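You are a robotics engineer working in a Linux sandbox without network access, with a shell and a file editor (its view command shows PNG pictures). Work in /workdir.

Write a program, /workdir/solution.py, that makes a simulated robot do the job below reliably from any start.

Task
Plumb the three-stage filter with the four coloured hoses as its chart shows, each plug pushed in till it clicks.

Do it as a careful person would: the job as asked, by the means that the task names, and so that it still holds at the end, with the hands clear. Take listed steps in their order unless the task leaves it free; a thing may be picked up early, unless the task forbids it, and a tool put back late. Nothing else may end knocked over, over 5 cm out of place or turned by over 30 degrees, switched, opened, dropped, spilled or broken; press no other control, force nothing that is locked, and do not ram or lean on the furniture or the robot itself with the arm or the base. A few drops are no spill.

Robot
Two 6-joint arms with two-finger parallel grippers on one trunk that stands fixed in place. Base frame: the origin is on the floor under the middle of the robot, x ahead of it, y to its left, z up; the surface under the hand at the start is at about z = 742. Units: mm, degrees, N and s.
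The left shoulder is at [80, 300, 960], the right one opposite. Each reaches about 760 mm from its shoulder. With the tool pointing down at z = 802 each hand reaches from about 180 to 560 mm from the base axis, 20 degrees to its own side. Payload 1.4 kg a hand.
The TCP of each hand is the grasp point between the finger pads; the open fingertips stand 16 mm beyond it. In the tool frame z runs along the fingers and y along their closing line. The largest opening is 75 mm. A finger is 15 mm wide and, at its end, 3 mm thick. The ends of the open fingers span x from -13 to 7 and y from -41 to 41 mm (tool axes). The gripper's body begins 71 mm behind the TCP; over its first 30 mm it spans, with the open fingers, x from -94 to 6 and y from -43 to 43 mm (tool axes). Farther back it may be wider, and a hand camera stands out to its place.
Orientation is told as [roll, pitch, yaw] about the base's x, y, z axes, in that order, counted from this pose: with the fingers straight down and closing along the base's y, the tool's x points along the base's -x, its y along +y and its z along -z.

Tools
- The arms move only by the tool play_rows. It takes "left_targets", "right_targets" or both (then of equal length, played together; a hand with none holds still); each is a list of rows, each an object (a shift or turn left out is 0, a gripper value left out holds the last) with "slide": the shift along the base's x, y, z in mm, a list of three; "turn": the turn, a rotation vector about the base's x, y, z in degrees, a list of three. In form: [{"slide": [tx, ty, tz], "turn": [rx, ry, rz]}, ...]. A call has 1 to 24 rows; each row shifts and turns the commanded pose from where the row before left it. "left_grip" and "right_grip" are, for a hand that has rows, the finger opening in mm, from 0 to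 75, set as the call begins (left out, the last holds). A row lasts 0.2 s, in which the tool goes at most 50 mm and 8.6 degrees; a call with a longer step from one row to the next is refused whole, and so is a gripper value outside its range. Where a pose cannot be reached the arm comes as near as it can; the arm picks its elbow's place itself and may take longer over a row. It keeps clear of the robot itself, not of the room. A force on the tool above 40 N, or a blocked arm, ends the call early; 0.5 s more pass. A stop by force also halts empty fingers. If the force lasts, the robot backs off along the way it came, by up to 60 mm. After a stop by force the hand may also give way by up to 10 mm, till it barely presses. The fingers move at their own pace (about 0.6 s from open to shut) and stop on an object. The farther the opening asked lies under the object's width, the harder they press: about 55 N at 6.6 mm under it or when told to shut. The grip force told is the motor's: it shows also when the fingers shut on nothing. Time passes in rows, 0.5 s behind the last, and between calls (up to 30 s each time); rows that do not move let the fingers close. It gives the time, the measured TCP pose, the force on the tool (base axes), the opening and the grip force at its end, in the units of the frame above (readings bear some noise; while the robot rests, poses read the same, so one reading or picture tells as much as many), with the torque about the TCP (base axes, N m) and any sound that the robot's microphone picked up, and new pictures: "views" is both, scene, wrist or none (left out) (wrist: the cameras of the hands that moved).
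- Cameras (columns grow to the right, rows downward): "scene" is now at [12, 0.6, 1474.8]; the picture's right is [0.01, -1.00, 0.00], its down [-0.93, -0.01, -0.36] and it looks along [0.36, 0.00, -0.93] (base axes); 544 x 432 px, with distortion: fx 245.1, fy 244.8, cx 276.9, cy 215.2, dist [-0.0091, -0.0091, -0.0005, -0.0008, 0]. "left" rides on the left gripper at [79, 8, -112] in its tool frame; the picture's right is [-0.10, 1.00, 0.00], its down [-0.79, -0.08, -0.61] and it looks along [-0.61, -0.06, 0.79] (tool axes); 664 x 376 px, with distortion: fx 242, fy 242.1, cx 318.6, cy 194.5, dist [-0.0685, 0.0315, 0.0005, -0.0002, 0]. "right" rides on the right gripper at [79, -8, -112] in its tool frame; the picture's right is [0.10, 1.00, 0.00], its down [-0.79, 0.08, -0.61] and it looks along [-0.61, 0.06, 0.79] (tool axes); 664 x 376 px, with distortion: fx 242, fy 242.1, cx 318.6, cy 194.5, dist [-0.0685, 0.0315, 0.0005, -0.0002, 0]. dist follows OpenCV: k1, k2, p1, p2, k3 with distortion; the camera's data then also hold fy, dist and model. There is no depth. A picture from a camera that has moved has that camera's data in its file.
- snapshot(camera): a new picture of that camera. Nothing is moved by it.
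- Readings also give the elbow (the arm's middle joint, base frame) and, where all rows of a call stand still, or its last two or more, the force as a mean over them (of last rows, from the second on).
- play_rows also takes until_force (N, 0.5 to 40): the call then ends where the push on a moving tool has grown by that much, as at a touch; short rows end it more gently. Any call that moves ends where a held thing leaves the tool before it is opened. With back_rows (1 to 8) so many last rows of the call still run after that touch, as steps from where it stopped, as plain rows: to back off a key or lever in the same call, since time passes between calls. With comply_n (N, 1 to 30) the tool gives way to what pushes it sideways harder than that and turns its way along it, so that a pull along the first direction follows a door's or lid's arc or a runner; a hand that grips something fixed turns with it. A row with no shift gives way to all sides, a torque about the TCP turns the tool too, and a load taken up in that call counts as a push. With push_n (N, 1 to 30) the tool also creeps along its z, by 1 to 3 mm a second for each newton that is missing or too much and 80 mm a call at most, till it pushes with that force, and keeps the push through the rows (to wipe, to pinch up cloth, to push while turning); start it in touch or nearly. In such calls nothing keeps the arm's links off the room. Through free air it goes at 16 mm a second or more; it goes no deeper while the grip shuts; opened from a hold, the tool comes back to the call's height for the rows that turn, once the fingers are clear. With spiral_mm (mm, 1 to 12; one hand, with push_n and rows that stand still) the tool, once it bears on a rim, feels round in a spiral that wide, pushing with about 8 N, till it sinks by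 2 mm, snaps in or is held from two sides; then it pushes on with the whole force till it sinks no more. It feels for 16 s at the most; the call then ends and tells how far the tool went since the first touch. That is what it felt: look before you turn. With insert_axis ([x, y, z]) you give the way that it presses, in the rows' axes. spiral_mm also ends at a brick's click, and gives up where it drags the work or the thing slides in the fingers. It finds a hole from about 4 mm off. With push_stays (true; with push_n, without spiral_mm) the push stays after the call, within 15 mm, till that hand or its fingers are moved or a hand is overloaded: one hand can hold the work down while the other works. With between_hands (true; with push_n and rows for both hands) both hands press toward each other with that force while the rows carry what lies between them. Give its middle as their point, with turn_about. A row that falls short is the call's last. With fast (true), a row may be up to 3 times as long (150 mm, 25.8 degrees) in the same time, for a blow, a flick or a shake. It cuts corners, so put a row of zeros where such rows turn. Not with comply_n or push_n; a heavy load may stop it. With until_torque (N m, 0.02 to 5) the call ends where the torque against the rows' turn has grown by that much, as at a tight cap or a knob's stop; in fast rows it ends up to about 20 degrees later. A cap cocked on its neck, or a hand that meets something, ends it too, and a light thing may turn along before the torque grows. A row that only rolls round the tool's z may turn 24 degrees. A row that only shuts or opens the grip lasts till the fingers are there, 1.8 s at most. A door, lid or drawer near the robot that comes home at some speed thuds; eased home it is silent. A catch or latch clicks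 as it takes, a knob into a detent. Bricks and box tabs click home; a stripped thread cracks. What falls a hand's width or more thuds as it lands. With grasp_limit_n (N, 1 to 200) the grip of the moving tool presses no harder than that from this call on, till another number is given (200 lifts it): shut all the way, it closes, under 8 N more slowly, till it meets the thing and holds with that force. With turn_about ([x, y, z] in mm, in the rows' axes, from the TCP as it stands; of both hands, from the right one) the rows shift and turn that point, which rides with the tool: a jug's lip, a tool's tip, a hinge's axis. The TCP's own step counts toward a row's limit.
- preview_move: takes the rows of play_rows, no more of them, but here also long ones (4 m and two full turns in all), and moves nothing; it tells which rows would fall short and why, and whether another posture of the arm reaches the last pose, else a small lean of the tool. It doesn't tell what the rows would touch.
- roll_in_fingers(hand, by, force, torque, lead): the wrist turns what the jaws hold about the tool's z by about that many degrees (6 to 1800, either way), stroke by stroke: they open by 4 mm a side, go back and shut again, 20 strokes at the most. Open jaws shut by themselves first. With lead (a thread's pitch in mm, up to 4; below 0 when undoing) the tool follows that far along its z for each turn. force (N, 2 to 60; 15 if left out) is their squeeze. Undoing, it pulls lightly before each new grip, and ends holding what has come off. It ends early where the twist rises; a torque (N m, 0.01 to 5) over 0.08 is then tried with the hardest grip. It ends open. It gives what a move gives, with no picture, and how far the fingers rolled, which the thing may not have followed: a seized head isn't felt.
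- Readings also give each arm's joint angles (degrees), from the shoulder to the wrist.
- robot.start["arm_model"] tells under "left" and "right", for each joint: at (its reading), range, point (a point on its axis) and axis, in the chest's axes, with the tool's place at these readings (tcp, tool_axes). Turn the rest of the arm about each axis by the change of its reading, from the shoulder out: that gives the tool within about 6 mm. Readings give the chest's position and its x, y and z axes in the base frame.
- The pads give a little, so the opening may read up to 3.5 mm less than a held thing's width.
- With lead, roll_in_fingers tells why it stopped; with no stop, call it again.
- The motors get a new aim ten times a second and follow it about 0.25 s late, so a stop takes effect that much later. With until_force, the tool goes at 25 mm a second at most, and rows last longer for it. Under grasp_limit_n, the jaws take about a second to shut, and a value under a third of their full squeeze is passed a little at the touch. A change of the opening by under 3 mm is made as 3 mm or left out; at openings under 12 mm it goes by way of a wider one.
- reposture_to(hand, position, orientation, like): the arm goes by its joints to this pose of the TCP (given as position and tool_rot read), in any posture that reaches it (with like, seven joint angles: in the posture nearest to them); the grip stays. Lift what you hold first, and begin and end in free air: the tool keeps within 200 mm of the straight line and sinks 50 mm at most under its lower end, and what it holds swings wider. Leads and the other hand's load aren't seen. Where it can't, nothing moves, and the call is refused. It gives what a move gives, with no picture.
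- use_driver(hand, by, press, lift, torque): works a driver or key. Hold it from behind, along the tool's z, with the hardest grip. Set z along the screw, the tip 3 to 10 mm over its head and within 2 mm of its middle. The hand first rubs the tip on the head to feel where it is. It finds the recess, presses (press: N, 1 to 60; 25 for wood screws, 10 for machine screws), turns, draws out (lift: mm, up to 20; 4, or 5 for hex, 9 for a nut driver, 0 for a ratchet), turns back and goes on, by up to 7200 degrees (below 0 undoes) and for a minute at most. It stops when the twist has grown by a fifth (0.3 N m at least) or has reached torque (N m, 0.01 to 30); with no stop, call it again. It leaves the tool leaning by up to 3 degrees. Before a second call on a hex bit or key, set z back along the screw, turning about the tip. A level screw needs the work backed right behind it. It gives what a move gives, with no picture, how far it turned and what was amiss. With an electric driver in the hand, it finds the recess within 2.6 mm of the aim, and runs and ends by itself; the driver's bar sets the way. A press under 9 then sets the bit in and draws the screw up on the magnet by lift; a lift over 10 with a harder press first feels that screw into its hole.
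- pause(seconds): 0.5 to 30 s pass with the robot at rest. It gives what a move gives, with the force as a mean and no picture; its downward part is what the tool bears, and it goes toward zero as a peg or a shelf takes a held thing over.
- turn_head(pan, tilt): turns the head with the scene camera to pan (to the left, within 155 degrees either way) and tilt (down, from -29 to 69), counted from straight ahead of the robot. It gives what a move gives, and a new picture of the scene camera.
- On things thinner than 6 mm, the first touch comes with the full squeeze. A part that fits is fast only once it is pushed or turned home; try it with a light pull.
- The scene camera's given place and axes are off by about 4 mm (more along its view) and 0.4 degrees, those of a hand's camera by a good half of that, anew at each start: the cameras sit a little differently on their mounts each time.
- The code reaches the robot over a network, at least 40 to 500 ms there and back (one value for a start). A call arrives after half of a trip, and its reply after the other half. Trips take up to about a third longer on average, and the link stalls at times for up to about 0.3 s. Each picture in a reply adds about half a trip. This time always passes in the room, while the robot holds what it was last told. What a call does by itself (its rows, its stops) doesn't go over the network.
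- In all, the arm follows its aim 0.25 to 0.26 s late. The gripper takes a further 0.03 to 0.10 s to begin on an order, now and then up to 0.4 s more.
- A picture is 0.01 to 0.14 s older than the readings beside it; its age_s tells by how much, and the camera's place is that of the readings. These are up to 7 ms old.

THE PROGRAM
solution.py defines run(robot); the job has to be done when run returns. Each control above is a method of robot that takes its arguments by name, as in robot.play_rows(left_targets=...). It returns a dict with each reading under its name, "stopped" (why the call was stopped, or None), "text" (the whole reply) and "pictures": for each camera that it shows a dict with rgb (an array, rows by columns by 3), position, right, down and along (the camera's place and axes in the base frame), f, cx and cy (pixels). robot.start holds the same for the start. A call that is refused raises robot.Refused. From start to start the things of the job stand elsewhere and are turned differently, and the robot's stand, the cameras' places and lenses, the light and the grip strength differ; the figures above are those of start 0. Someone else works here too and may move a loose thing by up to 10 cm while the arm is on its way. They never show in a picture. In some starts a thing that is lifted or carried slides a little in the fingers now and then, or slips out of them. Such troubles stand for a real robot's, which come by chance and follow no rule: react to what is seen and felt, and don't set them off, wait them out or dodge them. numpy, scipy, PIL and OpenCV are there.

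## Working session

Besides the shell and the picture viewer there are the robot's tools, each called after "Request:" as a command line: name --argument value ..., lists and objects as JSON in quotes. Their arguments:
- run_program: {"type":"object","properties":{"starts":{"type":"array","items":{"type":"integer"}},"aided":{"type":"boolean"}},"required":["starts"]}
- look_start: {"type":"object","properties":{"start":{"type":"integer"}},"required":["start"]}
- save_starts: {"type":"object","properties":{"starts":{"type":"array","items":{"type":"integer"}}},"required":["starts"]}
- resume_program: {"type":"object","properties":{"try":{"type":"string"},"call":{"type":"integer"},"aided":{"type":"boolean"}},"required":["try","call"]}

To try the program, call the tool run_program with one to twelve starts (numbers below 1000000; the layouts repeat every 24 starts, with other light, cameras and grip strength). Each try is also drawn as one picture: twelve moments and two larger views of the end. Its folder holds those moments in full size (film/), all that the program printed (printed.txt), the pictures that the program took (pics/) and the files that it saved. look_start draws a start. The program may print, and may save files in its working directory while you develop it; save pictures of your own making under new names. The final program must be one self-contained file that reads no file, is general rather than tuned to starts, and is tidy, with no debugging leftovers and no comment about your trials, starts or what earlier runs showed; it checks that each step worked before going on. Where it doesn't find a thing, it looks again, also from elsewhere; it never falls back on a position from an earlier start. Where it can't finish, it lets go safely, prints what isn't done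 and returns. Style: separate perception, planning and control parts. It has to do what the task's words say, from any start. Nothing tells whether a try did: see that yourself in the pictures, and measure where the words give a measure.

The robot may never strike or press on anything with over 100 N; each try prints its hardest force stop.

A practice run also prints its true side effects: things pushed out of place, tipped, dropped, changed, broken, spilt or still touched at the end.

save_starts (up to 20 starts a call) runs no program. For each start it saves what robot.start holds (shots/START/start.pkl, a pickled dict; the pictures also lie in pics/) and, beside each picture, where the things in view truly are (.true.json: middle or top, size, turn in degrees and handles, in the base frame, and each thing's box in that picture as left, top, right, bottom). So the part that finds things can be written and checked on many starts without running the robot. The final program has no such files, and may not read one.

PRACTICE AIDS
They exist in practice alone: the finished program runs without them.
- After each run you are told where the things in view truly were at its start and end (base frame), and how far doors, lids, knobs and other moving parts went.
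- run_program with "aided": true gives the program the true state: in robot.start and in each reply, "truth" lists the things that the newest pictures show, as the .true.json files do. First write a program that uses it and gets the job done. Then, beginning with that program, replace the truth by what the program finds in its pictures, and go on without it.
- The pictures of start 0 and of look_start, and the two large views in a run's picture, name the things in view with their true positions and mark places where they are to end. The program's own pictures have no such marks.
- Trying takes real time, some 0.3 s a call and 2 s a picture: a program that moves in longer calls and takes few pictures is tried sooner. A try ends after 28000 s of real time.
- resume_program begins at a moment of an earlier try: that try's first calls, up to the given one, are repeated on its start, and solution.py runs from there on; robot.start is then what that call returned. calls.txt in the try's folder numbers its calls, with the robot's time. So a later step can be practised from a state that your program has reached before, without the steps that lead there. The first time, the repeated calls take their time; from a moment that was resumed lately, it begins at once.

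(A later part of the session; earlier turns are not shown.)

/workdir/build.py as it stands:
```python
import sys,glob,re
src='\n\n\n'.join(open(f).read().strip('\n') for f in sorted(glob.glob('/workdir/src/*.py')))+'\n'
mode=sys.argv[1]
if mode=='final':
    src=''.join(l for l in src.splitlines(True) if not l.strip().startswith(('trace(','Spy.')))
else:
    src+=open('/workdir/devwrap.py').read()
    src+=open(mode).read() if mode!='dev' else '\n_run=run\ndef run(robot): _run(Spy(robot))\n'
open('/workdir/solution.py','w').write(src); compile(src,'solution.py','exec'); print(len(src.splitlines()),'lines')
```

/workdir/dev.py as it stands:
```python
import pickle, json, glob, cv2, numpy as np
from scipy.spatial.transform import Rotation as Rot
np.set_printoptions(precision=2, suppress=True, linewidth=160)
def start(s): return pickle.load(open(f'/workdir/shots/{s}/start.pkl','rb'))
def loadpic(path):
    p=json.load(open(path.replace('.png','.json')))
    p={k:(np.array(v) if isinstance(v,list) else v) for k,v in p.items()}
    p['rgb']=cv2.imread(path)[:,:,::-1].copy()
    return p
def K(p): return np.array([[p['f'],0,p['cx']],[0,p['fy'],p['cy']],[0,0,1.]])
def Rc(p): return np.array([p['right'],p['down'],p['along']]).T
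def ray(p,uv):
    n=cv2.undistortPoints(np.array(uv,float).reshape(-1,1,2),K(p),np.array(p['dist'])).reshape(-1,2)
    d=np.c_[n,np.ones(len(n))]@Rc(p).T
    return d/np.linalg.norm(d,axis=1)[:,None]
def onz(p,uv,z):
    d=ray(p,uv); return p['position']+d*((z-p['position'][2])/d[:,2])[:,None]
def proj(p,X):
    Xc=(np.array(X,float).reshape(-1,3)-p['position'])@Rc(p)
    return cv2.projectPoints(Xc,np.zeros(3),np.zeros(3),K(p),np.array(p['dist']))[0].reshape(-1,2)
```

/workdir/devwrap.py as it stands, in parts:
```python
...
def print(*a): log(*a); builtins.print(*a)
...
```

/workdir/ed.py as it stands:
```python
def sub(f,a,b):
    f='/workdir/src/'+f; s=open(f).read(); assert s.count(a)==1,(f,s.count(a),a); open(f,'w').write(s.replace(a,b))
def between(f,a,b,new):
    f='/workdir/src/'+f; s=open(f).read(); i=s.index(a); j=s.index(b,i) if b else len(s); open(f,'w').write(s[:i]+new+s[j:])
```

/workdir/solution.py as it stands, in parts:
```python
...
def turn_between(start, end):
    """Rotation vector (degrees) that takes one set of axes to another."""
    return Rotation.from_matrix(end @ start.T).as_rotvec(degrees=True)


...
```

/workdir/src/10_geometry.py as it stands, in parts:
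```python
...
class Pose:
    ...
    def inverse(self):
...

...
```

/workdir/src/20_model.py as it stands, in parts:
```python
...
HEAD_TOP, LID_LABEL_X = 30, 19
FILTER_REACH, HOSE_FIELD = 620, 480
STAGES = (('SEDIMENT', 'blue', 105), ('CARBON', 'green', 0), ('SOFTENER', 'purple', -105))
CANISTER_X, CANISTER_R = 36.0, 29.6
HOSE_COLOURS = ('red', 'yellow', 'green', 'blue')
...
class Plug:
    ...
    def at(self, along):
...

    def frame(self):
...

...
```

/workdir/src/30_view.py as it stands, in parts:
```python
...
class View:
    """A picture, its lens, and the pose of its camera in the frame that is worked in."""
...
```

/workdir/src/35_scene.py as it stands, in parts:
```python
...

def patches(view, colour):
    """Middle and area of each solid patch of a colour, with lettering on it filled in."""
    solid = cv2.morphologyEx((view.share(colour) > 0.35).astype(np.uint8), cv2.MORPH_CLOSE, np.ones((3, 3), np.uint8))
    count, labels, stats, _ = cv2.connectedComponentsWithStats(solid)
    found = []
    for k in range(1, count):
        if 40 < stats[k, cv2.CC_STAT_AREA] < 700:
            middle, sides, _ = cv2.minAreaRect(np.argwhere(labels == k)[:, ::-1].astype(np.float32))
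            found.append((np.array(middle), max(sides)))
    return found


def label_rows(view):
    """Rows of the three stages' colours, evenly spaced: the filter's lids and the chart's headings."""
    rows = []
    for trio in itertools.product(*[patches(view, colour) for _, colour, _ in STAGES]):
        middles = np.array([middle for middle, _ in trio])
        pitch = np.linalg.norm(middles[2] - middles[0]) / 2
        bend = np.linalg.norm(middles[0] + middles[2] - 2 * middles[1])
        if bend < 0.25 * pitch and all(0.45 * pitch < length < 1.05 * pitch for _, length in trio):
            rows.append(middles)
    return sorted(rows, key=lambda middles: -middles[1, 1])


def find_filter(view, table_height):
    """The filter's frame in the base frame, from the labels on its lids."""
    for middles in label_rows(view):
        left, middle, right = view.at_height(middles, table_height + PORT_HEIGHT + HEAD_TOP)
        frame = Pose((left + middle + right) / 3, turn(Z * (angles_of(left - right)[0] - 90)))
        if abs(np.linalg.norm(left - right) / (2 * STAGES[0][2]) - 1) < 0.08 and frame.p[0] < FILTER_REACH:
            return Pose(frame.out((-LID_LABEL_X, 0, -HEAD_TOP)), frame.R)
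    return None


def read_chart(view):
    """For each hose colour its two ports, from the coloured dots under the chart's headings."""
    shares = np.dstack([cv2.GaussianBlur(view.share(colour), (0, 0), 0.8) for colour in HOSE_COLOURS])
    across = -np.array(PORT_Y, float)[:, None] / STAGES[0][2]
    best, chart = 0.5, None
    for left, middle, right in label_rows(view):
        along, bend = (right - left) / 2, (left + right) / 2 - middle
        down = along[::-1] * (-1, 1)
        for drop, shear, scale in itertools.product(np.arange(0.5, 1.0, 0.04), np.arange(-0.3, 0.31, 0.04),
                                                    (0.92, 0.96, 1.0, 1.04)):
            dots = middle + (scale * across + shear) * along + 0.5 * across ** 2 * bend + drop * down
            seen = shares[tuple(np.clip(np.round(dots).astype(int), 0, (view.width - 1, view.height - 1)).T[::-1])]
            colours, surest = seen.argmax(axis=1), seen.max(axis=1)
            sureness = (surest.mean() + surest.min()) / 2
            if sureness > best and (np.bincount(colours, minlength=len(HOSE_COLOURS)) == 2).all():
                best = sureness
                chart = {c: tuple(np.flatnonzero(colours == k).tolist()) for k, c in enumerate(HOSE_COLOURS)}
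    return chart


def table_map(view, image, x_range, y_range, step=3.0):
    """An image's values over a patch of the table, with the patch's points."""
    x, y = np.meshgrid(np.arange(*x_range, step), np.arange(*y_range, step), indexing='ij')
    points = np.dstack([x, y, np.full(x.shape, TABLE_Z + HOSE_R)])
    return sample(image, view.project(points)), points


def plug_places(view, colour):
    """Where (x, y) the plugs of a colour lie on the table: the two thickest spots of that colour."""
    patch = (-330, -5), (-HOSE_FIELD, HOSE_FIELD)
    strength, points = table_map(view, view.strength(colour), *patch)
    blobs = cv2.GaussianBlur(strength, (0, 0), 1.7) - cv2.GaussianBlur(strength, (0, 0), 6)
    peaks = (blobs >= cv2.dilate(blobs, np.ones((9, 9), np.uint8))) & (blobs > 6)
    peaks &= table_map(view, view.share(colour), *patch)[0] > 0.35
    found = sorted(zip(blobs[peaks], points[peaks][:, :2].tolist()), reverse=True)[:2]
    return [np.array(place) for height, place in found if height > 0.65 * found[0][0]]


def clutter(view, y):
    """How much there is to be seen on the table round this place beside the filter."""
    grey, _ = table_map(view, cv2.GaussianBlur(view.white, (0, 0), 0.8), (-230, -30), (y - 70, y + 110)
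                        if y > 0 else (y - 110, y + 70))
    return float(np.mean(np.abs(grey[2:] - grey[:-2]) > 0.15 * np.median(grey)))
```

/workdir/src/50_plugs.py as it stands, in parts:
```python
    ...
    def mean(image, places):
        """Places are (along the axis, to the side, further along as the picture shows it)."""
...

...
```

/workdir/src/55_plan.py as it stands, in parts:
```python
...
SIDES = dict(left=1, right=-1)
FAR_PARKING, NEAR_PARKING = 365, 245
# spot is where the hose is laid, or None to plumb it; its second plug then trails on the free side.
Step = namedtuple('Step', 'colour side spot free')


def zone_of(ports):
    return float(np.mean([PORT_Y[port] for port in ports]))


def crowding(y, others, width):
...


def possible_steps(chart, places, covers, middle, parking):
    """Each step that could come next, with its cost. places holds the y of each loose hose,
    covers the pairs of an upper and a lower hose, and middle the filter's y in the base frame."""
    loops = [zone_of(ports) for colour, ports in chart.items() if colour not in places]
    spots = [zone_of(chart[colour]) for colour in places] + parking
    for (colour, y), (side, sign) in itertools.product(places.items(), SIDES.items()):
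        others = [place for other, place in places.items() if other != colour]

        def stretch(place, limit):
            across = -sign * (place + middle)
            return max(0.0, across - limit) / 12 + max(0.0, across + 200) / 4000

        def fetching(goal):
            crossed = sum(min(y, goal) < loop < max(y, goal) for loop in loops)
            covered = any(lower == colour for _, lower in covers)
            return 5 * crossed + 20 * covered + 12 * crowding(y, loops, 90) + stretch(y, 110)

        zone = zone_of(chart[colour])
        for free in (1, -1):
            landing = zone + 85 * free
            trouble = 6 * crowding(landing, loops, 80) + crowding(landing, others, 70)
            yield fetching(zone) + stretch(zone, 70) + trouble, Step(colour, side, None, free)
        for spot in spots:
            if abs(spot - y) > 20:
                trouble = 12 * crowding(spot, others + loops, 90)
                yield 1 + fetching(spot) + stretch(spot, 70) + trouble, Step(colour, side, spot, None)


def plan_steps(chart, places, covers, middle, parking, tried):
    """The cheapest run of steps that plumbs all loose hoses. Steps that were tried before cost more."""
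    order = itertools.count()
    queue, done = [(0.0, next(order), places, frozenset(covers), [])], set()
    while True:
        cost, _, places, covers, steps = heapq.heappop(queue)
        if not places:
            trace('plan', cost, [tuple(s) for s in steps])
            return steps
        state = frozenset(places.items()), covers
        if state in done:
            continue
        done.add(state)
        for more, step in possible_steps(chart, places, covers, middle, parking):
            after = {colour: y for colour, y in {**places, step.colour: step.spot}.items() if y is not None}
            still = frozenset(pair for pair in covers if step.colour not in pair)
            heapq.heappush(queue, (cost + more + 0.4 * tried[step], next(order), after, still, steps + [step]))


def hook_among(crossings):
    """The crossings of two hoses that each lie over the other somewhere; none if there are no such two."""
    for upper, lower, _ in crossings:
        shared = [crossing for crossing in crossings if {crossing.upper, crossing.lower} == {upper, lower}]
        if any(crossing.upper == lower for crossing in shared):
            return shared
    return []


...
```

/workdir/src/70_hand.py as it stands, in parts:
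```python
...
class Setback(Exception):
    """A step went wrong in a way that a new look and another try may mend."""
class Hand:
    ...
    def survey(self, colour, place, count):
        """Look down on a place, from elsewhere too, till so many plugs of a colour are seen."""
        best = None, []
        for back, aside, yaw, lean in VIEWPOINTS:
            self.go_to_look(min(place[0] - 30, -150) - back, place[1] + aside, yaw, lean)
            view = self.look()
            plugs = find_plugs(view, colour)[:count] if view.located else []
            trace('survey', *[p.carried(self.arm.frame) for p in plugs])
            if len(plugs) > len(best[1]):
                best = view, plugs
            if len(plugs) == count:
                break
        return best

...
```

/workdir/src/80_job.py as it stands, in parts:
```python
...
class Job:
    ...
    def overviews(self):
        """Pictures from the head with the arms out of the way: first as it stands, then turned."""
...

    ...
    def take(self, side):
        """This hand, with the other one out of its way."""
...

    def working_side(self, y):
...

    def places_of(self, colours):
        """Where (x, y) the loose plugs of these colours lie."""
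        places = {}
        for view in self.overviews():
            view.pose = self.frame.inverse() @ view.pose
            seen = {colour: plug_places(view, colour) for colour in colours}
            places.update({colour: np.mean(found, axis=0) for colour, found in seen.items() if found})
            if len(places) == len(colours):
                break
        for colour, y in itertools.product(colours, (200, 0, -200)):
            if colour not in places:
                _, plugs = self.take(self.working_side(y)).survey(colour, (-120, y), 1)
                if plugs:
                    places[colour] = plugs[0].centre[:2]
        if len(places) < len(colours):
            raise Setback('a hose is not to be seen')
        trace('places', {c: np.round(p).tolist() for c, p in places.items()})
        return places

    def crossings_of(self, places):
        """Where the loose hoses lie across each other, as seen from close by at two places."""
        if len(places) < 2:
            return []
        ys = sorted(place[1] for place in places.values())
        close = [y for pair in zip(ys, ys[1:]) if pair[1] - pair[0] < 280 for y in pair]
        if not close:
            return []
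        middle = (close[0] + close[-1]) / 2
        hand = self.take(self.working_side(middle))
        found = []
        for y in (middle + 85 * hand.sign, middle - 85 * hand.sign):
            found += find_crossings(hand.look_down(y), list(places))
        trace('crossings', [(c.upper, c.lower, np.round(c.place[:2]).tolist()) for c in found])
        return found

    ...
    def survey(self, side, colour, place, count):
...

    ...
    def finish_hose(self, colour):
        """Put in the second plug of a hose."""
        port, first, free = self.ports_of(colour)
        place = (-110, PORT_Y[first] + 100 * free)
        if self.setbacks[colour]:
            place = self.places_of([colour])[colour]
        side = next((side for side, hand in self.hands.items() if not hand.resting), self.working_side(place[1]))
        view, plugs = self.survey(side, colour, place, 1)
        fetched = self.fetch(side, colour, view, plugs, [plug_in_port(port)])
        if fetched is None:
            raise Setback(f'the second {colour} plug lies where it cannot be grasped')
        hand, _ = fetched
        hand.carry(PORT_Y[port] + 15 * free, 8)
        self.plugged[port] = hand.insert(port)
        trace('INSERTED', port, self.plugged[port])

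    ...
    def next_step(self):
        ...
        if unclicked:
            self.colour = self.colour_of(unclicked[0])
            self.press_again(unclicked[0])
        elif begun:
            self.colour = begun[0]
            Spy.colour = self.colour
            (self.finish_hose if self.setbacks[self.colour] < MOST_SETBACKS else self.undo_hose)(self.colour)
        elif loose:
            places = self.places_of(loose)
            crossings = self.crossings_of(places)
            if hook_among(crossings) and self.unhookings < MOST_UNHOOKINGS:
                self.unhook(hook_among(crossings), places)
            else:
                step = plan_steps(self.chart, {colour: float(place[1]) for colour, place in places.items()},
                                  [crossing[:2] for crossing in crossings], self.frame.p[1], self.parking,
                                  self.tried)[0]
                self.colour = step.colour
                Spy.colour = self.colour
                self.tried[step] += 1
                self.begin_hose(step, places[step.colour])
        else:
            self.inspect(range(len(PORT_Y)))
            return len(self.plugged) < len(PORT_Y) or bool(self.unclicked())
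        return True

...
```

View /workdir/v/a.png

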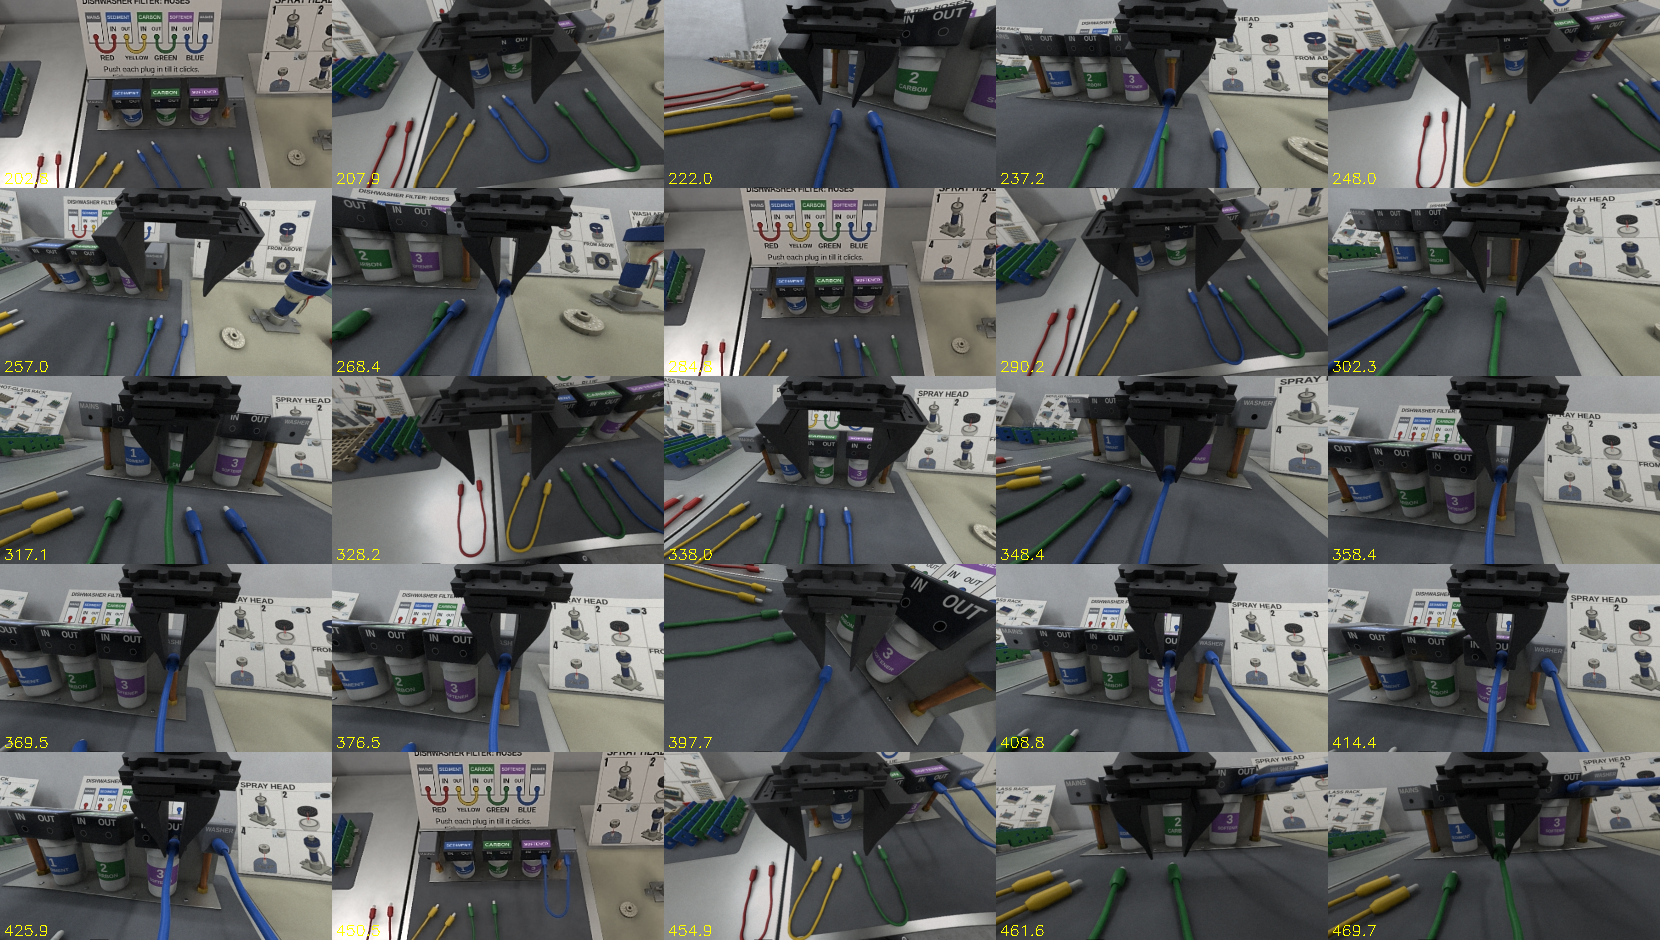

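```bash
cd /workdir && cat lib.py | head -30; cat > t33.py <<'E'
import glob,os,json,sys,cv2,numpy as np
src='\n\n'.join(open(f).read() for f in sorted(glob.glob('/workdir/src/*.py'))); trace=lambda *a:None
class Spy: pass
exec(src)
def load(f):
    j=json.load(open(f[:-4]+'.json')); j['rgb']=cv2.imread(f)[:,:,::-1]; return View(j)
if __name__=='__main__':
    d=sys.argv[1]
    fs=sorted((f for f in glob.glob(d+'/pics/*scene.png') if '/000_' not in f),key=lambda f:int(os.path.basename(f).split('_')[0]))
    v=load(fs[0]); frame=find_filter(v,742); chart=read_chart(v); v.pose=frame.inverse()@v.pose
    clear=min((1,-1),key=lambda s:clutter(v,s*FAR_PARKING)); parking=[clear*FAR_PARKING,-clear*NEAR_PARKING]; print(frame.p,parking)
    tried=Counter()
    trace=lambda *a:print('   ',round(a[1],2),[(c[0],s[0],p,f) for c,s,p,f in a[2]])
    for f in fs[1:10]:
        v=load(f); v.pose=frame.inverse()@v.pose
        pl={c:float(np.mean(plug_places(v,c),axis=0)[1]) for c in chart if plug_places(v,c)}
        print({c:round(y) for c,y in pl.items()})
        s=plan_steps(chart,pl,[],frame.p[1],parking,tried)[0]; tried[s]+=1
E
python t33.py runs/023_start21
```

```text
from dev import *
import time
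for f in sorted(glob.glob('/workdir/src/*.py')): exec(compile(open(f).read(),f,'exec'))
NOM={s:Pose([79,8*g,-112],Rotation.from_matrix(np.array([[-.097*g,.995,0],[-.787,-.077*g,-.612],[-.609,-.06*g,.791]]).T).as_matrix()) for s,g in(('left',1),('right',-1))}
def wview(f,U,gap=75):
    v=View(loadpic(f)); v.pose=U.inverse()@v.pose
    v.hide(gripper_parts(gap),NOM['left' if 'left' in f else 'right'],1); return v
def sheet(ims,cols=2,name='a'):
    ims=list(ims)
    while len(ims)%cols: ims.append(ims[0]*0)
    cv2.imwrite(f'/workdir/v/{name}.png',np.vstack([np.hstack(ims[i:i+cols]) for i in range(0,len(ims),cols)]))
def draw(im,v,p,col=(255,0,255),k=1):
    fr=p.frame()
    for pts in (BODY_POINTS,STEM_POINTS):
        h=cv2.convexHull(((v.project(fr.out(pts))+.5)*k-.5).astype(np.float32))
        cv2.polylines(im,[np.round(h*8).astype(np.int32)],True,col,1,cv2.LINE_AA,3)
def ps(p): return '%s yaw %.1f rise %.1f sc %.2f'%(np.round(p.centre,1),*angles_of(p.direction),p.score)
def trace(*a): print('    ',*a)
[474.91664033   7.87490368 869.5       ] [365, -245]
{'red': -51, 'yellow': 168, 'green': -228, 'blue': 46}
    2.3 [('r', 'l', 365, None), ('g', 'r', -52.5, None), ('b', 'r', None, -1), ('g', 'r', None, 1), ('y', 'l', None, 1), ('r', 'l', None, 1)]
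{'red': 348, 'yellow': 168, 'green': -228, 'blue': 46}
    1.24 [('g', 'r', -52.5, None), ('b', 'r', None, -1), ('g', 'r', None, 1), ('y', 'l', None, 1), ('r', 'l', None, 1)]
{'red': 348, 'yellow': 168, 'green': -58, 'blue': 51}
    0.2 [('b', 'r', None, -1), ('g', 'r', None, 1), ('y', 'l', None, 1), ('r', 'l', None, 1)]
{'red': 348, 'yellow': 168, 'green': -238, 'blue': 51}
    2.04 [('g', 'r', -52.5, None), ('b', 'r', None, -1), ('g', 'r', None, 1), ('y', 'l', None, 1), ('r', 'l', None, 1)]
{'red': 348, 'yellow': 168, 'green': -56, 'blue': 51}
    0.6 [('b', 'r', None, -1), ('g', 'r', None, 1), ('y', 'l', None, 1), ('r', 'l', None, 1)]
{'red': 348, 'yellow': 168, 'green': -150, 'blue': 51}
    1.98 [('b', 'r', -245, None), ('y', 'l', None, 1), ('r', 'l', None, 1), ('g', 'r', None, -1), ('b', 'r', None, -1)]
{'red': 348, 'yellow': 168, 'green': -148, 'blue': -244}
    0.92 [('y', 'l', None, 1), ('r', 'l', None, 1), ('g', 'r', None, -1), ('b', 'r', None, -1)]
{'red': 348, 'yellow': 168, 'green': -150, 'blue': -51}
    1.68 [('g', 'r', 52.5, None), ('b', 'r', None, 1), ('g', 'l', None, 1), ('y', 'l', None, 1), ('r', 'l', None, 1)]
{'red': 348, 'yellow': 168, 'green': 48, 'blue': -51}
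    0.6 [('b', 'r', None, 1), ('g', 'l', None, 1), ('y', 'l', None, 1), ('r', 'l', None, 1)]
```

```bash
cd /workdir && python - <<'E'
import glob,os,re,cv2,numpy as np
d='runs/023_start21'
snaps=[l.split() for l in open(d+'/calls.txt') if 'snapshot' in l or 'turn_head' in l]
fs=sorted((f for f in glob.glob(d+'/pics/*.png') if '/000_' not in f),key=lambda f:int(os.path.basename(f).split('_')[0]))
T=[]
for s,f in zip(snaps,fs):
    if s[1] in('48.3','88.5','165.0','244.9'):
        a=cv2.resize(cv2.imread(f)[185:305,150:400],None,fx=2,fy=2,interpolation=cv2.INTER_CUBIC); a=np.clip(a*1.4,0,255).astype(np.uint8); cv2.putText(a,s[1],(3,20),0,.6,(0,0,255),2); T.append(a)
cv2.imwrite('v/a.png',np.vstack([np.hstack(T[:2]),np.hstack(T[2:])]))
E
```

```text
(no output)
```

View /workdir/v/a.png

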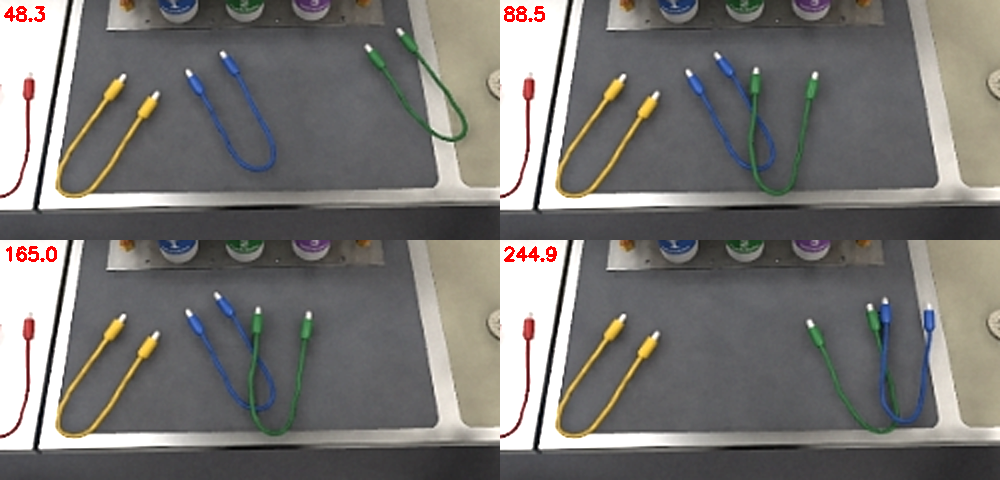

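```bash
cd /workdir && python - <<'E'
from ed import *
sub('35_scene.py','''    patch = (-330, -5), (-HOSE_FIELD, HOSE_FIELD)
    strength, points = table_map(view, view.strength(colour), *patch)
''','''    strength, points = table_map(view, view.strength(colour), *HOSE_FIELD)
''')
sub('35_scene.py',"table_map(view, view.share(colour), *patch)[0] > 0.35","table_map(view, view.share(colour), *HOSE_FIELD)[0] > 0.35")
sub('35_scene.py','''def clutter(view, y):''','''def bend_place(view, colour, plugs):
    """Where (x, y) a hose's bend lies: the part of it that is farthest from the place of its plugs."""
    share, points = table_map(view, view.share(colour), *HOSE_FIELD)
    hose = np.vstack([plugs, points[share > 0.35][:, :2]])
    away = np.linalg.norm(hose - plugs, axis=1)
    hose, away = hose[away < HOSE_REACH], away[away < HOSE_REACH]
    return np.median(hose[away > away.max() - 25], axis=0)


def clutter(view, y):''')
sub('20_model.py','FILTER_REACH, HOSE_FIELD = 620, 480\n','FILTER_REACH, HOSE_REACH = 620, 220\nHOSE_FIELD = (-330, -5), (-480, 480)\n')
sub('55_plan.py','''Step = namedtuple('Step', 'colour side spot free')
''','''Step = namedtuple('Step', 'colour side spot free')
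# The y of a loose hose's plugs and of its bend.
Lie = namedtuple('Lie', 'plugs bend')
''')
between('55_plan.py','def possible_steps(','        def stretch(','''def possible_steps(chart, lies, covers, middle, parking):
    """Each step that could come next, with its cost. lies tells how each loose hose lies, covers holds
    the pairs of an upper and a lower hose, and middle is the filter's y in the base frame."""
    loops = [zone_of(ports) for colour, ports in chart.items() if colour not in lies]
    spots = [zone_of(chart[colour]) for colour in lies] + parking
    for (colour, (y, _)), (side, sign) in itertools.product(lies.items(), SIDES.items()):
        others = [lie.plugs for other, lie in lies.items() if other != colour]
        bends = [lie.bend for other, lie in lies.items() if other != colour]

''')
sub('55_plan.py',"trouble = 12 * crowding(spot, others + loops, 90)","trouble = 12 * max(crowding(spot, others + loops, 90), crowding(spot, bends, 70))")
between('55_plan.py','def plan_steps(','def hook_among','''def plan_steps(chart, lies, covers, middle, parking, tried):
    """The cheapest run of steps that plumbs all loose hoses. Steps that were tried before cost more."""
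    order = itertools.count()
    queue, done = [(0.0, next(order), lies, frozenset(covers), [])], set()
    while True:
        cost, _, lies, covers, steps = heapq.heappop(queue)
        if not lies:
            trace('plan', cost, [tuple(s) for s in steps])
            return steps
        state = frozenset(lies.items()), covers
        if state in done:
            continue
        done.add(state)
        for more, step in possible_steps(chart, lies, covers, middle, parking):
            after = {**lies, step.colour: Lie(step.spot, step.spot)}
            after = {colour: lie for colour, lie in after.items() if lie.plugs is not None}
            still = frozenset(pair for pair in covers if step.colour not in pair)
            heapq.heappush(queue, (cost + more + 0.4 * tried[step], next(order), after, still, steps + [step]))


''')
between('80_job.py','    def places_of(self','    def crossings_of','''    def places_of(self, colours):
        """Where (x, y) the loose plugs of these colours lie, and where their hoses' bends."""
        places, bends = {}, {}
        for view in self.overviews():
            view.pose = self.frame.inverse() @ view.pose
            for colour in colours:
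                found = plug_places(view, colour)
                if found:
                    places[colour] = np.mean(found, axis=0)
                    bends[colour] = bend_place(view, colour, places[colour])
            if len(places) == len(colours):
                break
        for colour, y in itertools.product(colours, (200, 0, -200)):
            if colour not in places:
                _, plugs = self.take(self.working_side(y)).survey(colour, (-120, y), 1)
                if plugs:
                    places[colour], bends[colour] = plugs[0].centre[:2], plugs[0].at(-150)[:2]
        if len(places) < len(colours):
            raise Setback('a hose is not to be seen')
        trace('places', {c: np.round([*p, *bends[c]]).tolist() for c, p in places.items()})
        return places, bends

''')
sub('80_job.py',"place = self.places_of([colour])[colour]","place = self.places_of([colour])[0][colour]")
sub('80_job.py',"            places = self.places_of(loose)\n","            places, bends = self.places_of(loose)\n")
sub('80_job.py','''                step = plan_steps(self.chart, {colour: float(place[1]) for colour, place in places.items()},
                                  [crossing[:2] for crossing in crossings], self.frame.p[1], self.parking,
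                                  self.tried)[0]
''','''                lies = {colour: Lie(places[colour][1], bends[colour][1]) for colour in loose}
                covers = [crossing[:2] for crossing in crossings]
                step = plan_steps(self.chart, lies, covers, self.frame.p[1], self.parking, self.tried)[0]
''')
E
cat > t34.py <<'E'
from t33 import *
import t33,time
runs={}
for d in sorted(glob.glob('runs/01[789]_*')+glob.glob('runs/02[123]_*')): runs[int(d.split('start')[1])%24]=d
print(sorted(runs))
for k,d in sorted(runs.items()):
    fs=sorted((f for f in glob.glob(d+'/pics/*scene.png') if '/000_' not in f),key=lambda f:int(os.path.basename(f).split('_')[0]))
    v=load(fs[0]); frame=find_filter(v,742); chart=read_chart(v); v.pose=frame.inverse()@v.pose
    clear=min((1,-1),key=lambda s:clutter(v,s*FAR_PARKING)); parking=[clear*FAR_PARKING,-clear*NEAR_PARKING]
    pl={c:np.mean(plug_places(v,c),axis=0) for c in chart}; be={c:bend_place(v,c,pl[c]) for c in chart}
    show=lambda P:' '.join(f"{c[0]}{s[0].upper()}{'%+d'%p if p is not None else '><'[f>0]}" for c,s,p,f in P)
    t=time.process_time(); new=plan_steps(chart,{c:Lie(pl[c][1],be[c][1]) for c in chart},[],frame.p[1],parking,Counter()); t=time.process_time()-t
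    old=plan_steps(chart,{c:Lie(pl[c][1],pl[c][1]) for c in chart},[],frame.p[1],parking,Counter())
    print(k,' '.join(f"{c[0]}{pl[c][1]:.0f}/{be[c][1]:.0f}({np.linalg.norm(pl[c]-be[c]):.0f})" for c in chart),'|',show(old),'' if old==new else '=> '+show(new),'%.1fs'%t)
E
python t34.py
```

```text
[0, 1, 2, 3, 4, 5, 6, 7, 8, 9, 10, 11, 12, 13, 14, 15, 16, 17, 18, 19, 20, 21, 22, 23]
0 r-42/-75(129) y208/177(150) g-220/-128(160) b93/156(157) | rL+365 gR-52 bL> gL< yL< rL<  0.1s
1 r-46/-90(158) y171/183(155) g-160/-150(165) b54/60(156) | bR-245 yL+52 rR< yR> gR> bR>  0.1s
2 r-60/-66(153) y168/177(156) g-164/-183(91) b36/30(161) | rL+365 gR-52 bR> gR< yL< rL<  0.1s
3 r-81/-150(158) y160/72(163) g-204/-214(150) b46/-9(160) | rL+365 gR-52 bR> gL< yL< rL< => gR-245 rL+365 bR-158 gR< yL< rL< bR> 0.1s
4 r-63/-75(158) y172/183(143) g-224/-261(124) b42/15(163) | rL+365 gR-52 bR> gR< yL< rL<  0.1s
5 r-51/-63(156) y162/159(156) g-184/-110(164) b32/94(150) | rL+365 gR-52 bR> gL< yL< rL<  0.1s
6 r-33/6(152) y230/126(158) g-168/-183(155) b76/100(158) | rL+365 gR-52 bR> gR< yL< rL<  0.0s
7 r-58/-4(157) y180/123(147) g-166/-138(156) b57/93(156) | rL+365 gR-52 bR> gR< yL< rL<  0.1s
8 r-46/72(159) y188/240(149) g-220/-138(159) b84/45(156) | rL+365 gR-52 bR> gR< yL< rL<  0.0s
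9 r-63/-48(154) y182/60(155) g-177/-96(155) b33/123(132) | rL+365 gR-52 bR> gL< yL< rL<  0.1sTraceback (most recent call last):
  File "/workdir/t34.py", line 10, in <module>
    pl={c:np.mean(plug_places(v,c),axis=0) for c in chart}; be={c:bend_place(v,c,pl[c]) for c in chart}
                                                    ^^^^^
TypeError: 'NoneType' object is not iterable
```

```bash
cd /workdir && sed -i 's/points\[share > 0.35\]\[:, :2\]/points[share > 0.15][:, :2]/' src/35_scene.py && python - <<'E'
s=open('t34.py').read()
s=s.replace("    v=load(fs[0]); frame=find_filter(v,742); chart=read_chart(v); v.pose=frame.inverse()@v.pose\n","""    frame=chart=None
    for n,f in enumerate(fs):
        v=load(f); frame=frame or find_filter(v,742); chart=chart or read_chart(v)
        if frame and chart: break
    if n: print('  chart at picture',n,d)
    v.pose=frame.inverse()@v.pose
""")
open('t34.py','w').write(s)
E
python t34.py | cut -c1-170
```

```text
[0, 1, 2, 3, 4, 5, 6, 7, 8, 9, 10, 11, 12, 13, 14, 15, 16, 17, 18, 19, 20, 21, 22, 23]
0 r-42/-72(128) y208/177(152) g-220/-129(162) b93/156(157) | rL+365 gR-52 bL> gL< yL< rL<  0.1s
1 r-46/-87(157) y171/183(155) g-160/-152(159) b54/60(156) | bR-245 yL+52 rR< yR> gR> bR>  0.1s
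2 r-60/-63(153) y168/177(156) g-164/-122(121) b36/33(158) | rL+365 gR-52 bR> gR< yL< rL<  0.1s
3 r-81/-147(157) y160/72(163) g-204/-207(156) b46/-6(159) | rL+365 gR-52 bR> gL< yL< rL< => gR-245 rL+365 bR-158 gR< yL< rL< bR> 0.1s
4 r-63/-75(158) y172/141(149) g-224/-264(128) b42/12(160) | rL+365 gR-52 bR> gR< yL< rL<  0.1s
5 r-51/-63(156) y162/159(159) g-184/-105(161) b32/86(152) | rL+365 gR-52 bR> gL< yL< rL<  0.1s
6 r-33/3(153) y230/129(159) g-168/-168(154) b76/104(155) | rL+365 gR-52 bR> gR< yL< rL<  0.1s
7 r-58/-6(156) y180/123(147) g-166/-135(159) b57/93(156) | rL+365 gR-52 bR> gR< yL< rL<  0.0s
8 r-46/70(158) y188/243(153) g-220/-135(161) b84/48(156) | rL+365 gR-52 bR> gR< yL< rL<  0.1s
9 r-63/-48(154) y182/60(156) g-177/-108(160) b33/123(141) | rL+365 gR-52 bR> gL< yL< rL<  0.1s
  chart at picture 2 runs/018_start34
10 r-69/-45(153) y168/141(155) g-192/-225(132) b28/18(152) | rL+365 bL+52 gR-52 bR> gR< yL< rL<  0.1s
11 r-40/16(153) y196/108(156) g-153/-66(158) b46/117(154) | rL+365 bR-245 yL< rL< gR> bR>  0.0s
12 r-70/-102(156) y208/218(155) g-165/-66(159) b66/108(146) | rL+365 gL-52 bL> gL< yL< rL<  0.0s
13 r-64/-60(156) y180/162(156) g-186/-123(163) b50/93(162) | rL+365 gR-52 bR> gR< yL< rL<  0.1s
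14 r-40/-75(157) y168/216(160) g-171/-171(160) b66/51(160) | rL+365 gR-52 bR> gR< yL< rL<  0.1s
15 r-51/-60(155) y162/210(148) g-153/-171(156) b54/87(154) | bR-245 rL+365 gR< bR> yL< rL<  0.1s
16 r-36/-27(155) y198/156(163) g-213/-250(146) b78/102(152) | rL+365 gR-52 bR> gR< yL< rL<  0.1s
17 r-58/-24(152) y178/134(158) g-174/-165(156) b66/48(151) | rL+365 gR-52 bL> gL< yL< rL<  0.1s
18 r-60/-20(158) y218/243(158) g-176/-237(159) b54/39(158) | rL+365 gR-52 bR> gR< yL< rL<  0.1s
19 r15/-114(159) y162/213(157) g-172/-144(159) b126/129(158) | rL+365 gR-52 bR> gR< yL< rL<  0.1s
20 r-69/-10(155) y216/273(156) g-206/-153(160) b39/108(158) | rL+365 gR-52 bR> gR< yL< rL<  0.1s
21 r-51/-117(158) y168/240(154) g-228/-312(159) b46/-27(159) | rL+365 gR-52 bR> gR< yL< rL< => rL+365 bL-52 gR+52 bR< gL< yL< rL< 0.1s
22 r-68/-105(152) y170/87(161) g-177/-201(155) b48/15(157) | rL+365 gR-52 bR> gR< yL< rL<  0.0s
23 r-66/-75(153) y206/135(160) g-206/-240(154) b44/24(153) | rL+365 gR-52 bL> gL< yL< rL<  0.1s
```

```bash
cd /workdir && cat > t35.py <<'E'
from t33 import *
import t33,inspect
s=open('src/35_scene.py').read(); s=s[s.index('def read_chart'):s.index('def table_map')].replace('best, chart = 0.5, None','best, chart = 0.0, None').replace('return chart','return chart,best').replace('read_chart','read2')
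exec(s)
out=[]
for d in sorted(glob.glob('runs/01[789]_*')+glob.glob('runs/02[123]_*')):
    fs=sorted((f for f in glob.glob(d+'/pics/*scene.png') if '/000_' not in f),key=lambda f:int(os.path.basename(f).split('_')[0]))
    v=load(fs[0]); fr=find_filter(v,742); ch,b=read2(v); out.append(b)
    if b<0.75 or fr is None: print(d,fr is not None,round(b,2),len(label_rows(v)),ch, v.rgb.mean().round())
print(len(out),np.percentile(out,[0,5,25,50]).round(2))
fs=sorted((f for f in glob.glob('runs/018_start34/pics/*scene.png') if '/000_' not in f),key=lambda f:int(os.path.basename(f).split('_')[0]))
T=[]
for f in fs[:3]:
    v=load(f); print(find_filter(v,742) is not None,read2(v)[1],[[(np.round(m).tolist(),round(l)) for m,l in patches(v,c)] for _,c,_ in STAGES][1:])
    T.append(cv2.resize(cv2.imread(f)[40:280,170:380],None,fx=2,fy=2,interpolation=cv2.INTER_CUBIC))
cv2.imwrite('v/a.png',np.hstack(T))
E
python t35.py
```

```text
runs/017_start11 True 0.61 2 {'red': (0, 1), 'yellow': (2, 3), 'green': (4, 5), 'blue': (6, 7)} 100.0
runs/017_start12 True 0.62 2 {'red': (0, 1), 'yellow': (2, 3), 'green': (4, 5), 'blue': (6, 7)} 113.0
runs/017_start19 True 0.71 2 {'red': (0, 1), 'yellow': (2, 3), 'green': (4, 5), 'blue': (6, 7)} 127.0
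runs/018_start26 True 0.7 2 {'red': (0, 1), 'yellow': (2, 3), 'green': (4, 5), 'blue': (6, 7)} 107.0
runs/018_start27 True 0.72 2 {'red': (0, 1), 'yellow': (2, 3), 'green': (4, 5), 'blue': (6, 7)} 106.0
runs/018_start30 True 0.61 2 {'red': (0, 1), 'yellow': (2, 3), 'green': (4, 5), 'blue': (6, 7)} 103.0
runs/018_start34 True 0.45 2 {'red': (0, 1), 'yellow': (2, 3), 'green': (4, 5), 'blue': (6, 7)} 103.0
runs/018_start37 True 0.56 2 {'red': (0, 1), 'yellow': (2, 3), 'green': (4, 5), 'blue': (6, 7)} 111.0
runs/018_start40 True 0.66 2 {'red': (0, 1), 'yellow': (2, 3), 'green': (4, 5), 'blue': (6, 7)} 134.0
runs/019_start25 True 0.65 2 {'red': (0, 1), 'yellow': (2, 3), 'green': (4, 5), 'blue': (6, 7)} 117.0
runs/019_start42 True 0.63 2 {'red': (0, 1), 'yellow': (2, 3), 'green': (4, 5), 'blue': (6, 7)} 101.0
runs/021_start61 True 0.59 2 {'red': (0, 1), 'yellow': (2, 3), 'green': (4, 5), 'blue': (6, 7)} 105.0
runs/021_start64 True 0.73 2 {'red': (0, 1), 'yellow': (2, 3), 'green': (4, 5), 'blue': (6, 7)} 110.0
runs/021_start67 True 0.68 3 {'red': (0, 1), 'yellow': (2, 3), 'green': (4, 5), 'blue': (6, 7)} 122.0
runs/022_start37 True 0.56 2 {'red': (0, 1), 'yellow': (2, 3), 'green': (4, 5), 'blue': (6, 7)} 111.0
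runs/022_start61 True 0.59 2 {'red': (0, 1), 'yellow': (2, 3), 'green': (4, 5), 'blue': (6, 7)} 105.0
runs/022_start72 True 0.6 2 {'red': (0, 1), 'yellow': (2, 3), 'green': (4, 5), 'blue': (6, 7)} 115.0
runs/023_start1009 True 0.58 2 {'red': (0, 1), 'yellow': (2, 3), 'green': (4, 5), 'blue': (6, 7)} 114.0
runs/023_start1010 True 0.51 2 {'red': (0, 1), 'yellow': (2, 3), 'green': (4, 5), 'blue': (6, 7)} 100.0
runs/023_start1011 True 0.71 2 {'red': (0, 1), 'yellow': (2, 3), 'green': (4, 5), 'blue': (6, 7)} 125.0
runs/023_start1014 True 0.58 2 {'red': (0, 1), 'yellow': (2, 3), 'green': (4, 5), 'blue': (6, 7)} 93.0
runs/023_start1015 True 0.74 2 {'red': (0, 1), 'yellow': (2, 3), 'green': (4, 5), 'blue': (6, 7)} 96.0
runs/023_start23 True 0.59 2 {'red': (0, 1), 'yellow': (2, 3), 'green': (4, 5), 'blue': (6, 7)} 102.0
48 [0.45 0.56 0.62 0.76]
True 0.45492762 [[([292.0, 106.0], 17), ([112.0, 162.0], 36), ([133.0, 164.0], 40), ([155.0, 165.0], 36), ([281.0, 173.0], 24), ([342.0, 236.0], 9)], [([318.0, 107.0], 18), ([314.0, 174.0], 24)]]
True 0.13667782 [[([280.0, 114.0], 17), ([102.0, 176.0], 37), ([123.0, 177.0], 41), ([146.0, 177.0], 37), ([272.0, 180.0], 23), ([336.0, 240.0], 9)], [([305.0, 180.0], 24)]]
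True 0.60705215 [[([338.0, 97.0], 19), ([154.0, 129.0], 34), ([173.0, 134.0], 38), ([193.0, 138.0], 35), ([315.0, 165.0], 26), ([347.0, 237.0], 10), ([365.0, 250.0], 30)], [([365.0, 102.0], 20), ([348.0, 172.0], 26)]]
```

View /workdir/v/a.png

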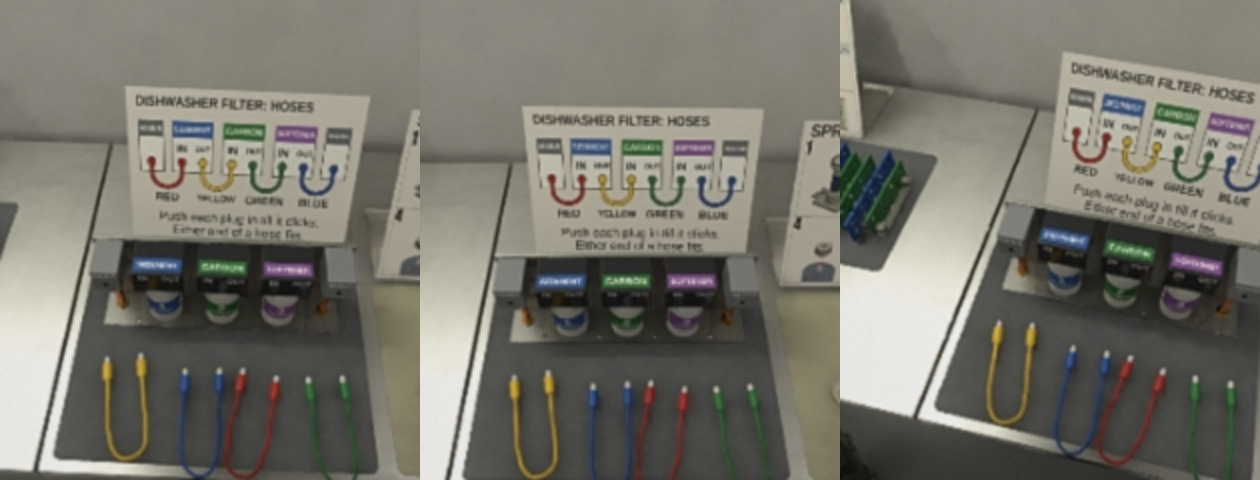

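```bash
cd /workdir && nproc && cat > t36.py <<'E'
import sys
from t33 import *
from multiprocessing import Pool
TRUE={'red':(0,1),'yellow':(2,3),'green':(4,5),'blue':(6,7)}
def degrade(rgb,k):
    a=rgb.astype(np.float32)
    if k in(1,3): a=cv2.GaussianBlur(a,(0,0),0.7)
    if k in(2,3): g=a.mean(2,keepdims=True); a=g+0.8*(a-g)
    if k==4: a=a*0.6*(1.08,1,0.88)+np.random.default_rng(0).normal(0,3,a.shape)
    return np.clip(a,0,255).astype(np.uint8)
def one(f):
    j=json.load(open(f[:-4]+'.json')); rgb=cv2.imread(f)[:,:,::-1]; out=[]; ref=None
    for k in range(5):
        j['rgb']=degrade(rgb,k); v=View(j); ch=read_chart(v); fr=find_filter(v,742)
        if k==0: ref=fr
        out.append((ch is None, ch is not None and ch!=TRUE, fr is None, fr is not None and (min(abs(fr.p[0]-475),abs(fr.p[0]-425))>16 or abs((fr.p[1]+25)%50-25)>16)))
    return out
if __name__=='__main__':
    cv2.setNumThreads(1)
    F=[]
    for d in sorted(glob.glob('runs/01[789]_*')+glob.glob('runs/02[123]_*')):
        fs=sorted((f for f in glob.glob(d+'/pics/*scene.png') if '/000_' not in f),key=lambda f:int(os.path.basename(f).split('_')[0]))
        F+=fs[:3]
    R=np.array(Pool(4).map(one,F)); print(len(F),'no chart, wrong chart, no filter, wrong filter')
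    for k,n in enumerate(['as is','blur','pale','both','dim']): print(n,R[:,k].sum(0))
    print([F[i] for i in np.flatnonzero(R[:,0].any(1))][:8])
E
time python t36.py
```

```text
2
144 no chart, wrong chart, no filter, wrong filter
as is [ 4  0  1 27]
blur [39  0  1 27]
pale [98  0 63 21]
both [127   0 118   0]
dim [65  0 22 27]
['runs/017_start11/pics/004_scene.png', 'runs/017_start11/pics/005_scene.png', 'runs/017_start11/pics/040_scene.png', 'runs/017_start19/pics/004_scene.png', 'runs/017_start19/pics/005_scene.png', 'runs/017_start19/pics/037_scene.png', 'runs/017_start8/pics/031_scene.png', 'runs/018_start34/pics/004_scene.png']
real	0m49.729s
user	1m32.941s
sys	0m2.385s
```

```bash
cd /workdir && sed -i 's/abs((fr.p\[1\]+25)%50-25)>16/abs((fr.p[1]-10+25)%50-25)>12/; s/Pool(4)/Pool(2)/' t36.py && python - <<'E'
from ed import *
between('35_scene.py','def patches(','    count, labels','''def patches(view, colour, purity):
    """Middle and length of each solid patch of a colour, with lettering on it filled in."""
    solid = (view.purity(colour, 15) > purity).astype(np.uint8)
    solid = cv2.morphologyEx(solid, cv2.MORPH_CLOSE, np.ones((3, 3), np.uint8))
''')
between('35_scene.py','def label_rows(','def find_filter','''def label_rows(view):
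    """Rows of the three stages' colours, evenly spaced: the filter's lids and the chart's headings.
    Rows of strong colour come first, and of those the nearest."""
    for purity in (0.23, 0.17, 0.12):
        rows = []
        for trio in itertools.product(*[patches(view, colour, purity) for _, colour, _ in STAGES]):
            middles = np.array([middle for middle, _ in trio])
            pitch = np.linalg.norm(middles[2] - middles[0]) / 2
            bend = np.linalg.norm(middles[0] + middles[2] - 2 * middles[1])
            if bend < 0.25 * pitch and all(0.45 * pitch < length < 1.05 * pitch for _, length in trio):
                rows.append(middles)
        yield from sorted(rows, key=lambda middles: -middles[1, 1])


''')
sub('35_scene.py',"    shares = np.dstack([cv2.GaussianBlur(view.share(colour), (0, 0), 0.8) for colour in HOSE_COLOURS])\n","    purities = np.dstack([cv2.GaussianBlur(view.purity(colour, 15), (0, 0), 0.6) for colour in HOSE_COLOURS])\n")
sub('35_scene.py',"best, chart = 0.5, None","best, chart = 0.1, None")
sub('35_scene.py',"seen = shares[tuple(","seen = purities[tuple(")
sub('35_scene.py',"sureness = (surest.mean() + surest.min()) / 2","sureness = np.sqrt(surest.mean() * surest.min())")
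E
time python t36.py; cat > t37.py <<'E'
from t36 import *
s=open('src/35_scene.py').read(); s=s[s.index('def read_chart'):s.index('def table_map')]
exec(s.replace('best, chart = 0.1, None','best, chart = 0.0, None').replace('return chart','return best').replace('read_chart','right'))
exec(s.replace('best, chart = 0.1, None','best, chart = 0.0, None').replace('return chart','return best').replace('read_chart','wrong').replace('if sureness > best and','if sureness > best and colours.tolist()!=[0,0,1,1,2,2,3,3] and'))
o=[]
for d in sorted(glob.glob('runs/01[789]_*')+glob.glob('runs/02[123]_*')):
    f=sorted((f for f in glob.glob(d+'/pics/*scene.png') if '/000_' not in f),key=lambda f:int(os.path.basename(f).split('_')[0]))[0]
    v=load(f); o.append((right(v),wrong(v)))
print(np.percentile(o,[0,5,50,95,100],axis=0).T.round(3))
E
python t37.py
```

```text
144 no chart, wrong chart, no filter, wrong filter
as is [0 0 1 0]
blur [0 0 1 0]
pale [0 0 1 2]
both [0 0 1 0]
dim [0 0 1 0]
['runs/017_start8/pics/031_scene.png']
[[0.268 0.312 0.369 0.416 0.446]
 [0.001 0.003 0.014 0.033 0.037]]
real	1m36.215s
user	3m2.954s
sys	0m2.321s
```

```bash
cd /workdir && cat > t38.py <<'E'
from t36 import *
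def chk(f):
    j=json.load(open(f[:-4]+'.json')); rgb=cv2.imread(f)[:,:,::-1]; j['rgb']=rgb; v=View(j); ref=find_filter(v,742); out=[]
    if ref is None: return out
    for k in range(5):
        j['rgb']=degrade(rgb,k); v=View(j); fr=find_filter(v,742); v.pose=ref.inverse()@v.pose
        pl={c:plug_places(v,c) for c in HOSE_COLOURS}
        out.append((np.linalg.norm(fr.p-ref.p),np.linalg.norm(turn_between(fr.R,ref.R)),sum(not p for p in pl.values())))
    return out
F=[sorted((f for f in glob.glob(d+'/pics/*scene.png') if '/000_' not in f),key=lambda f:int(os.path.basename(f).split('_')[0]))[k] for d in sorted(glob.glob('runs/01[789]_*')+glob.glob('runs/02[123]_*')) for k in (0,1,2)]
R=np.array([r for r in map(chk,F) if r]); print(R.shape); print('max shift',R[...,0].max(0).round(1),'max turn',R[...,1].max(0).round(1),'colours unseen',R[...,2].sum(0))
E
python t38.py; python build.py final && python lint.py && rm -rf keep/src_07 && cp -r src keep/src_07 && cp solution.py keep/final_02.py; md5sum solution.py
```

```text
(143, 5, 3)
max shift [0.  0.9 4.8 4.  4.4] max turn [0.  0.9 2.9 2.  1.6] colours unseen [0. 0. 0. 0. 0.]
1851 lines
attributes never read set()
undefined set()
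long [] triple blank 0 []
87ad633d3d3d9fc989132122481a30fd  solution.py
```

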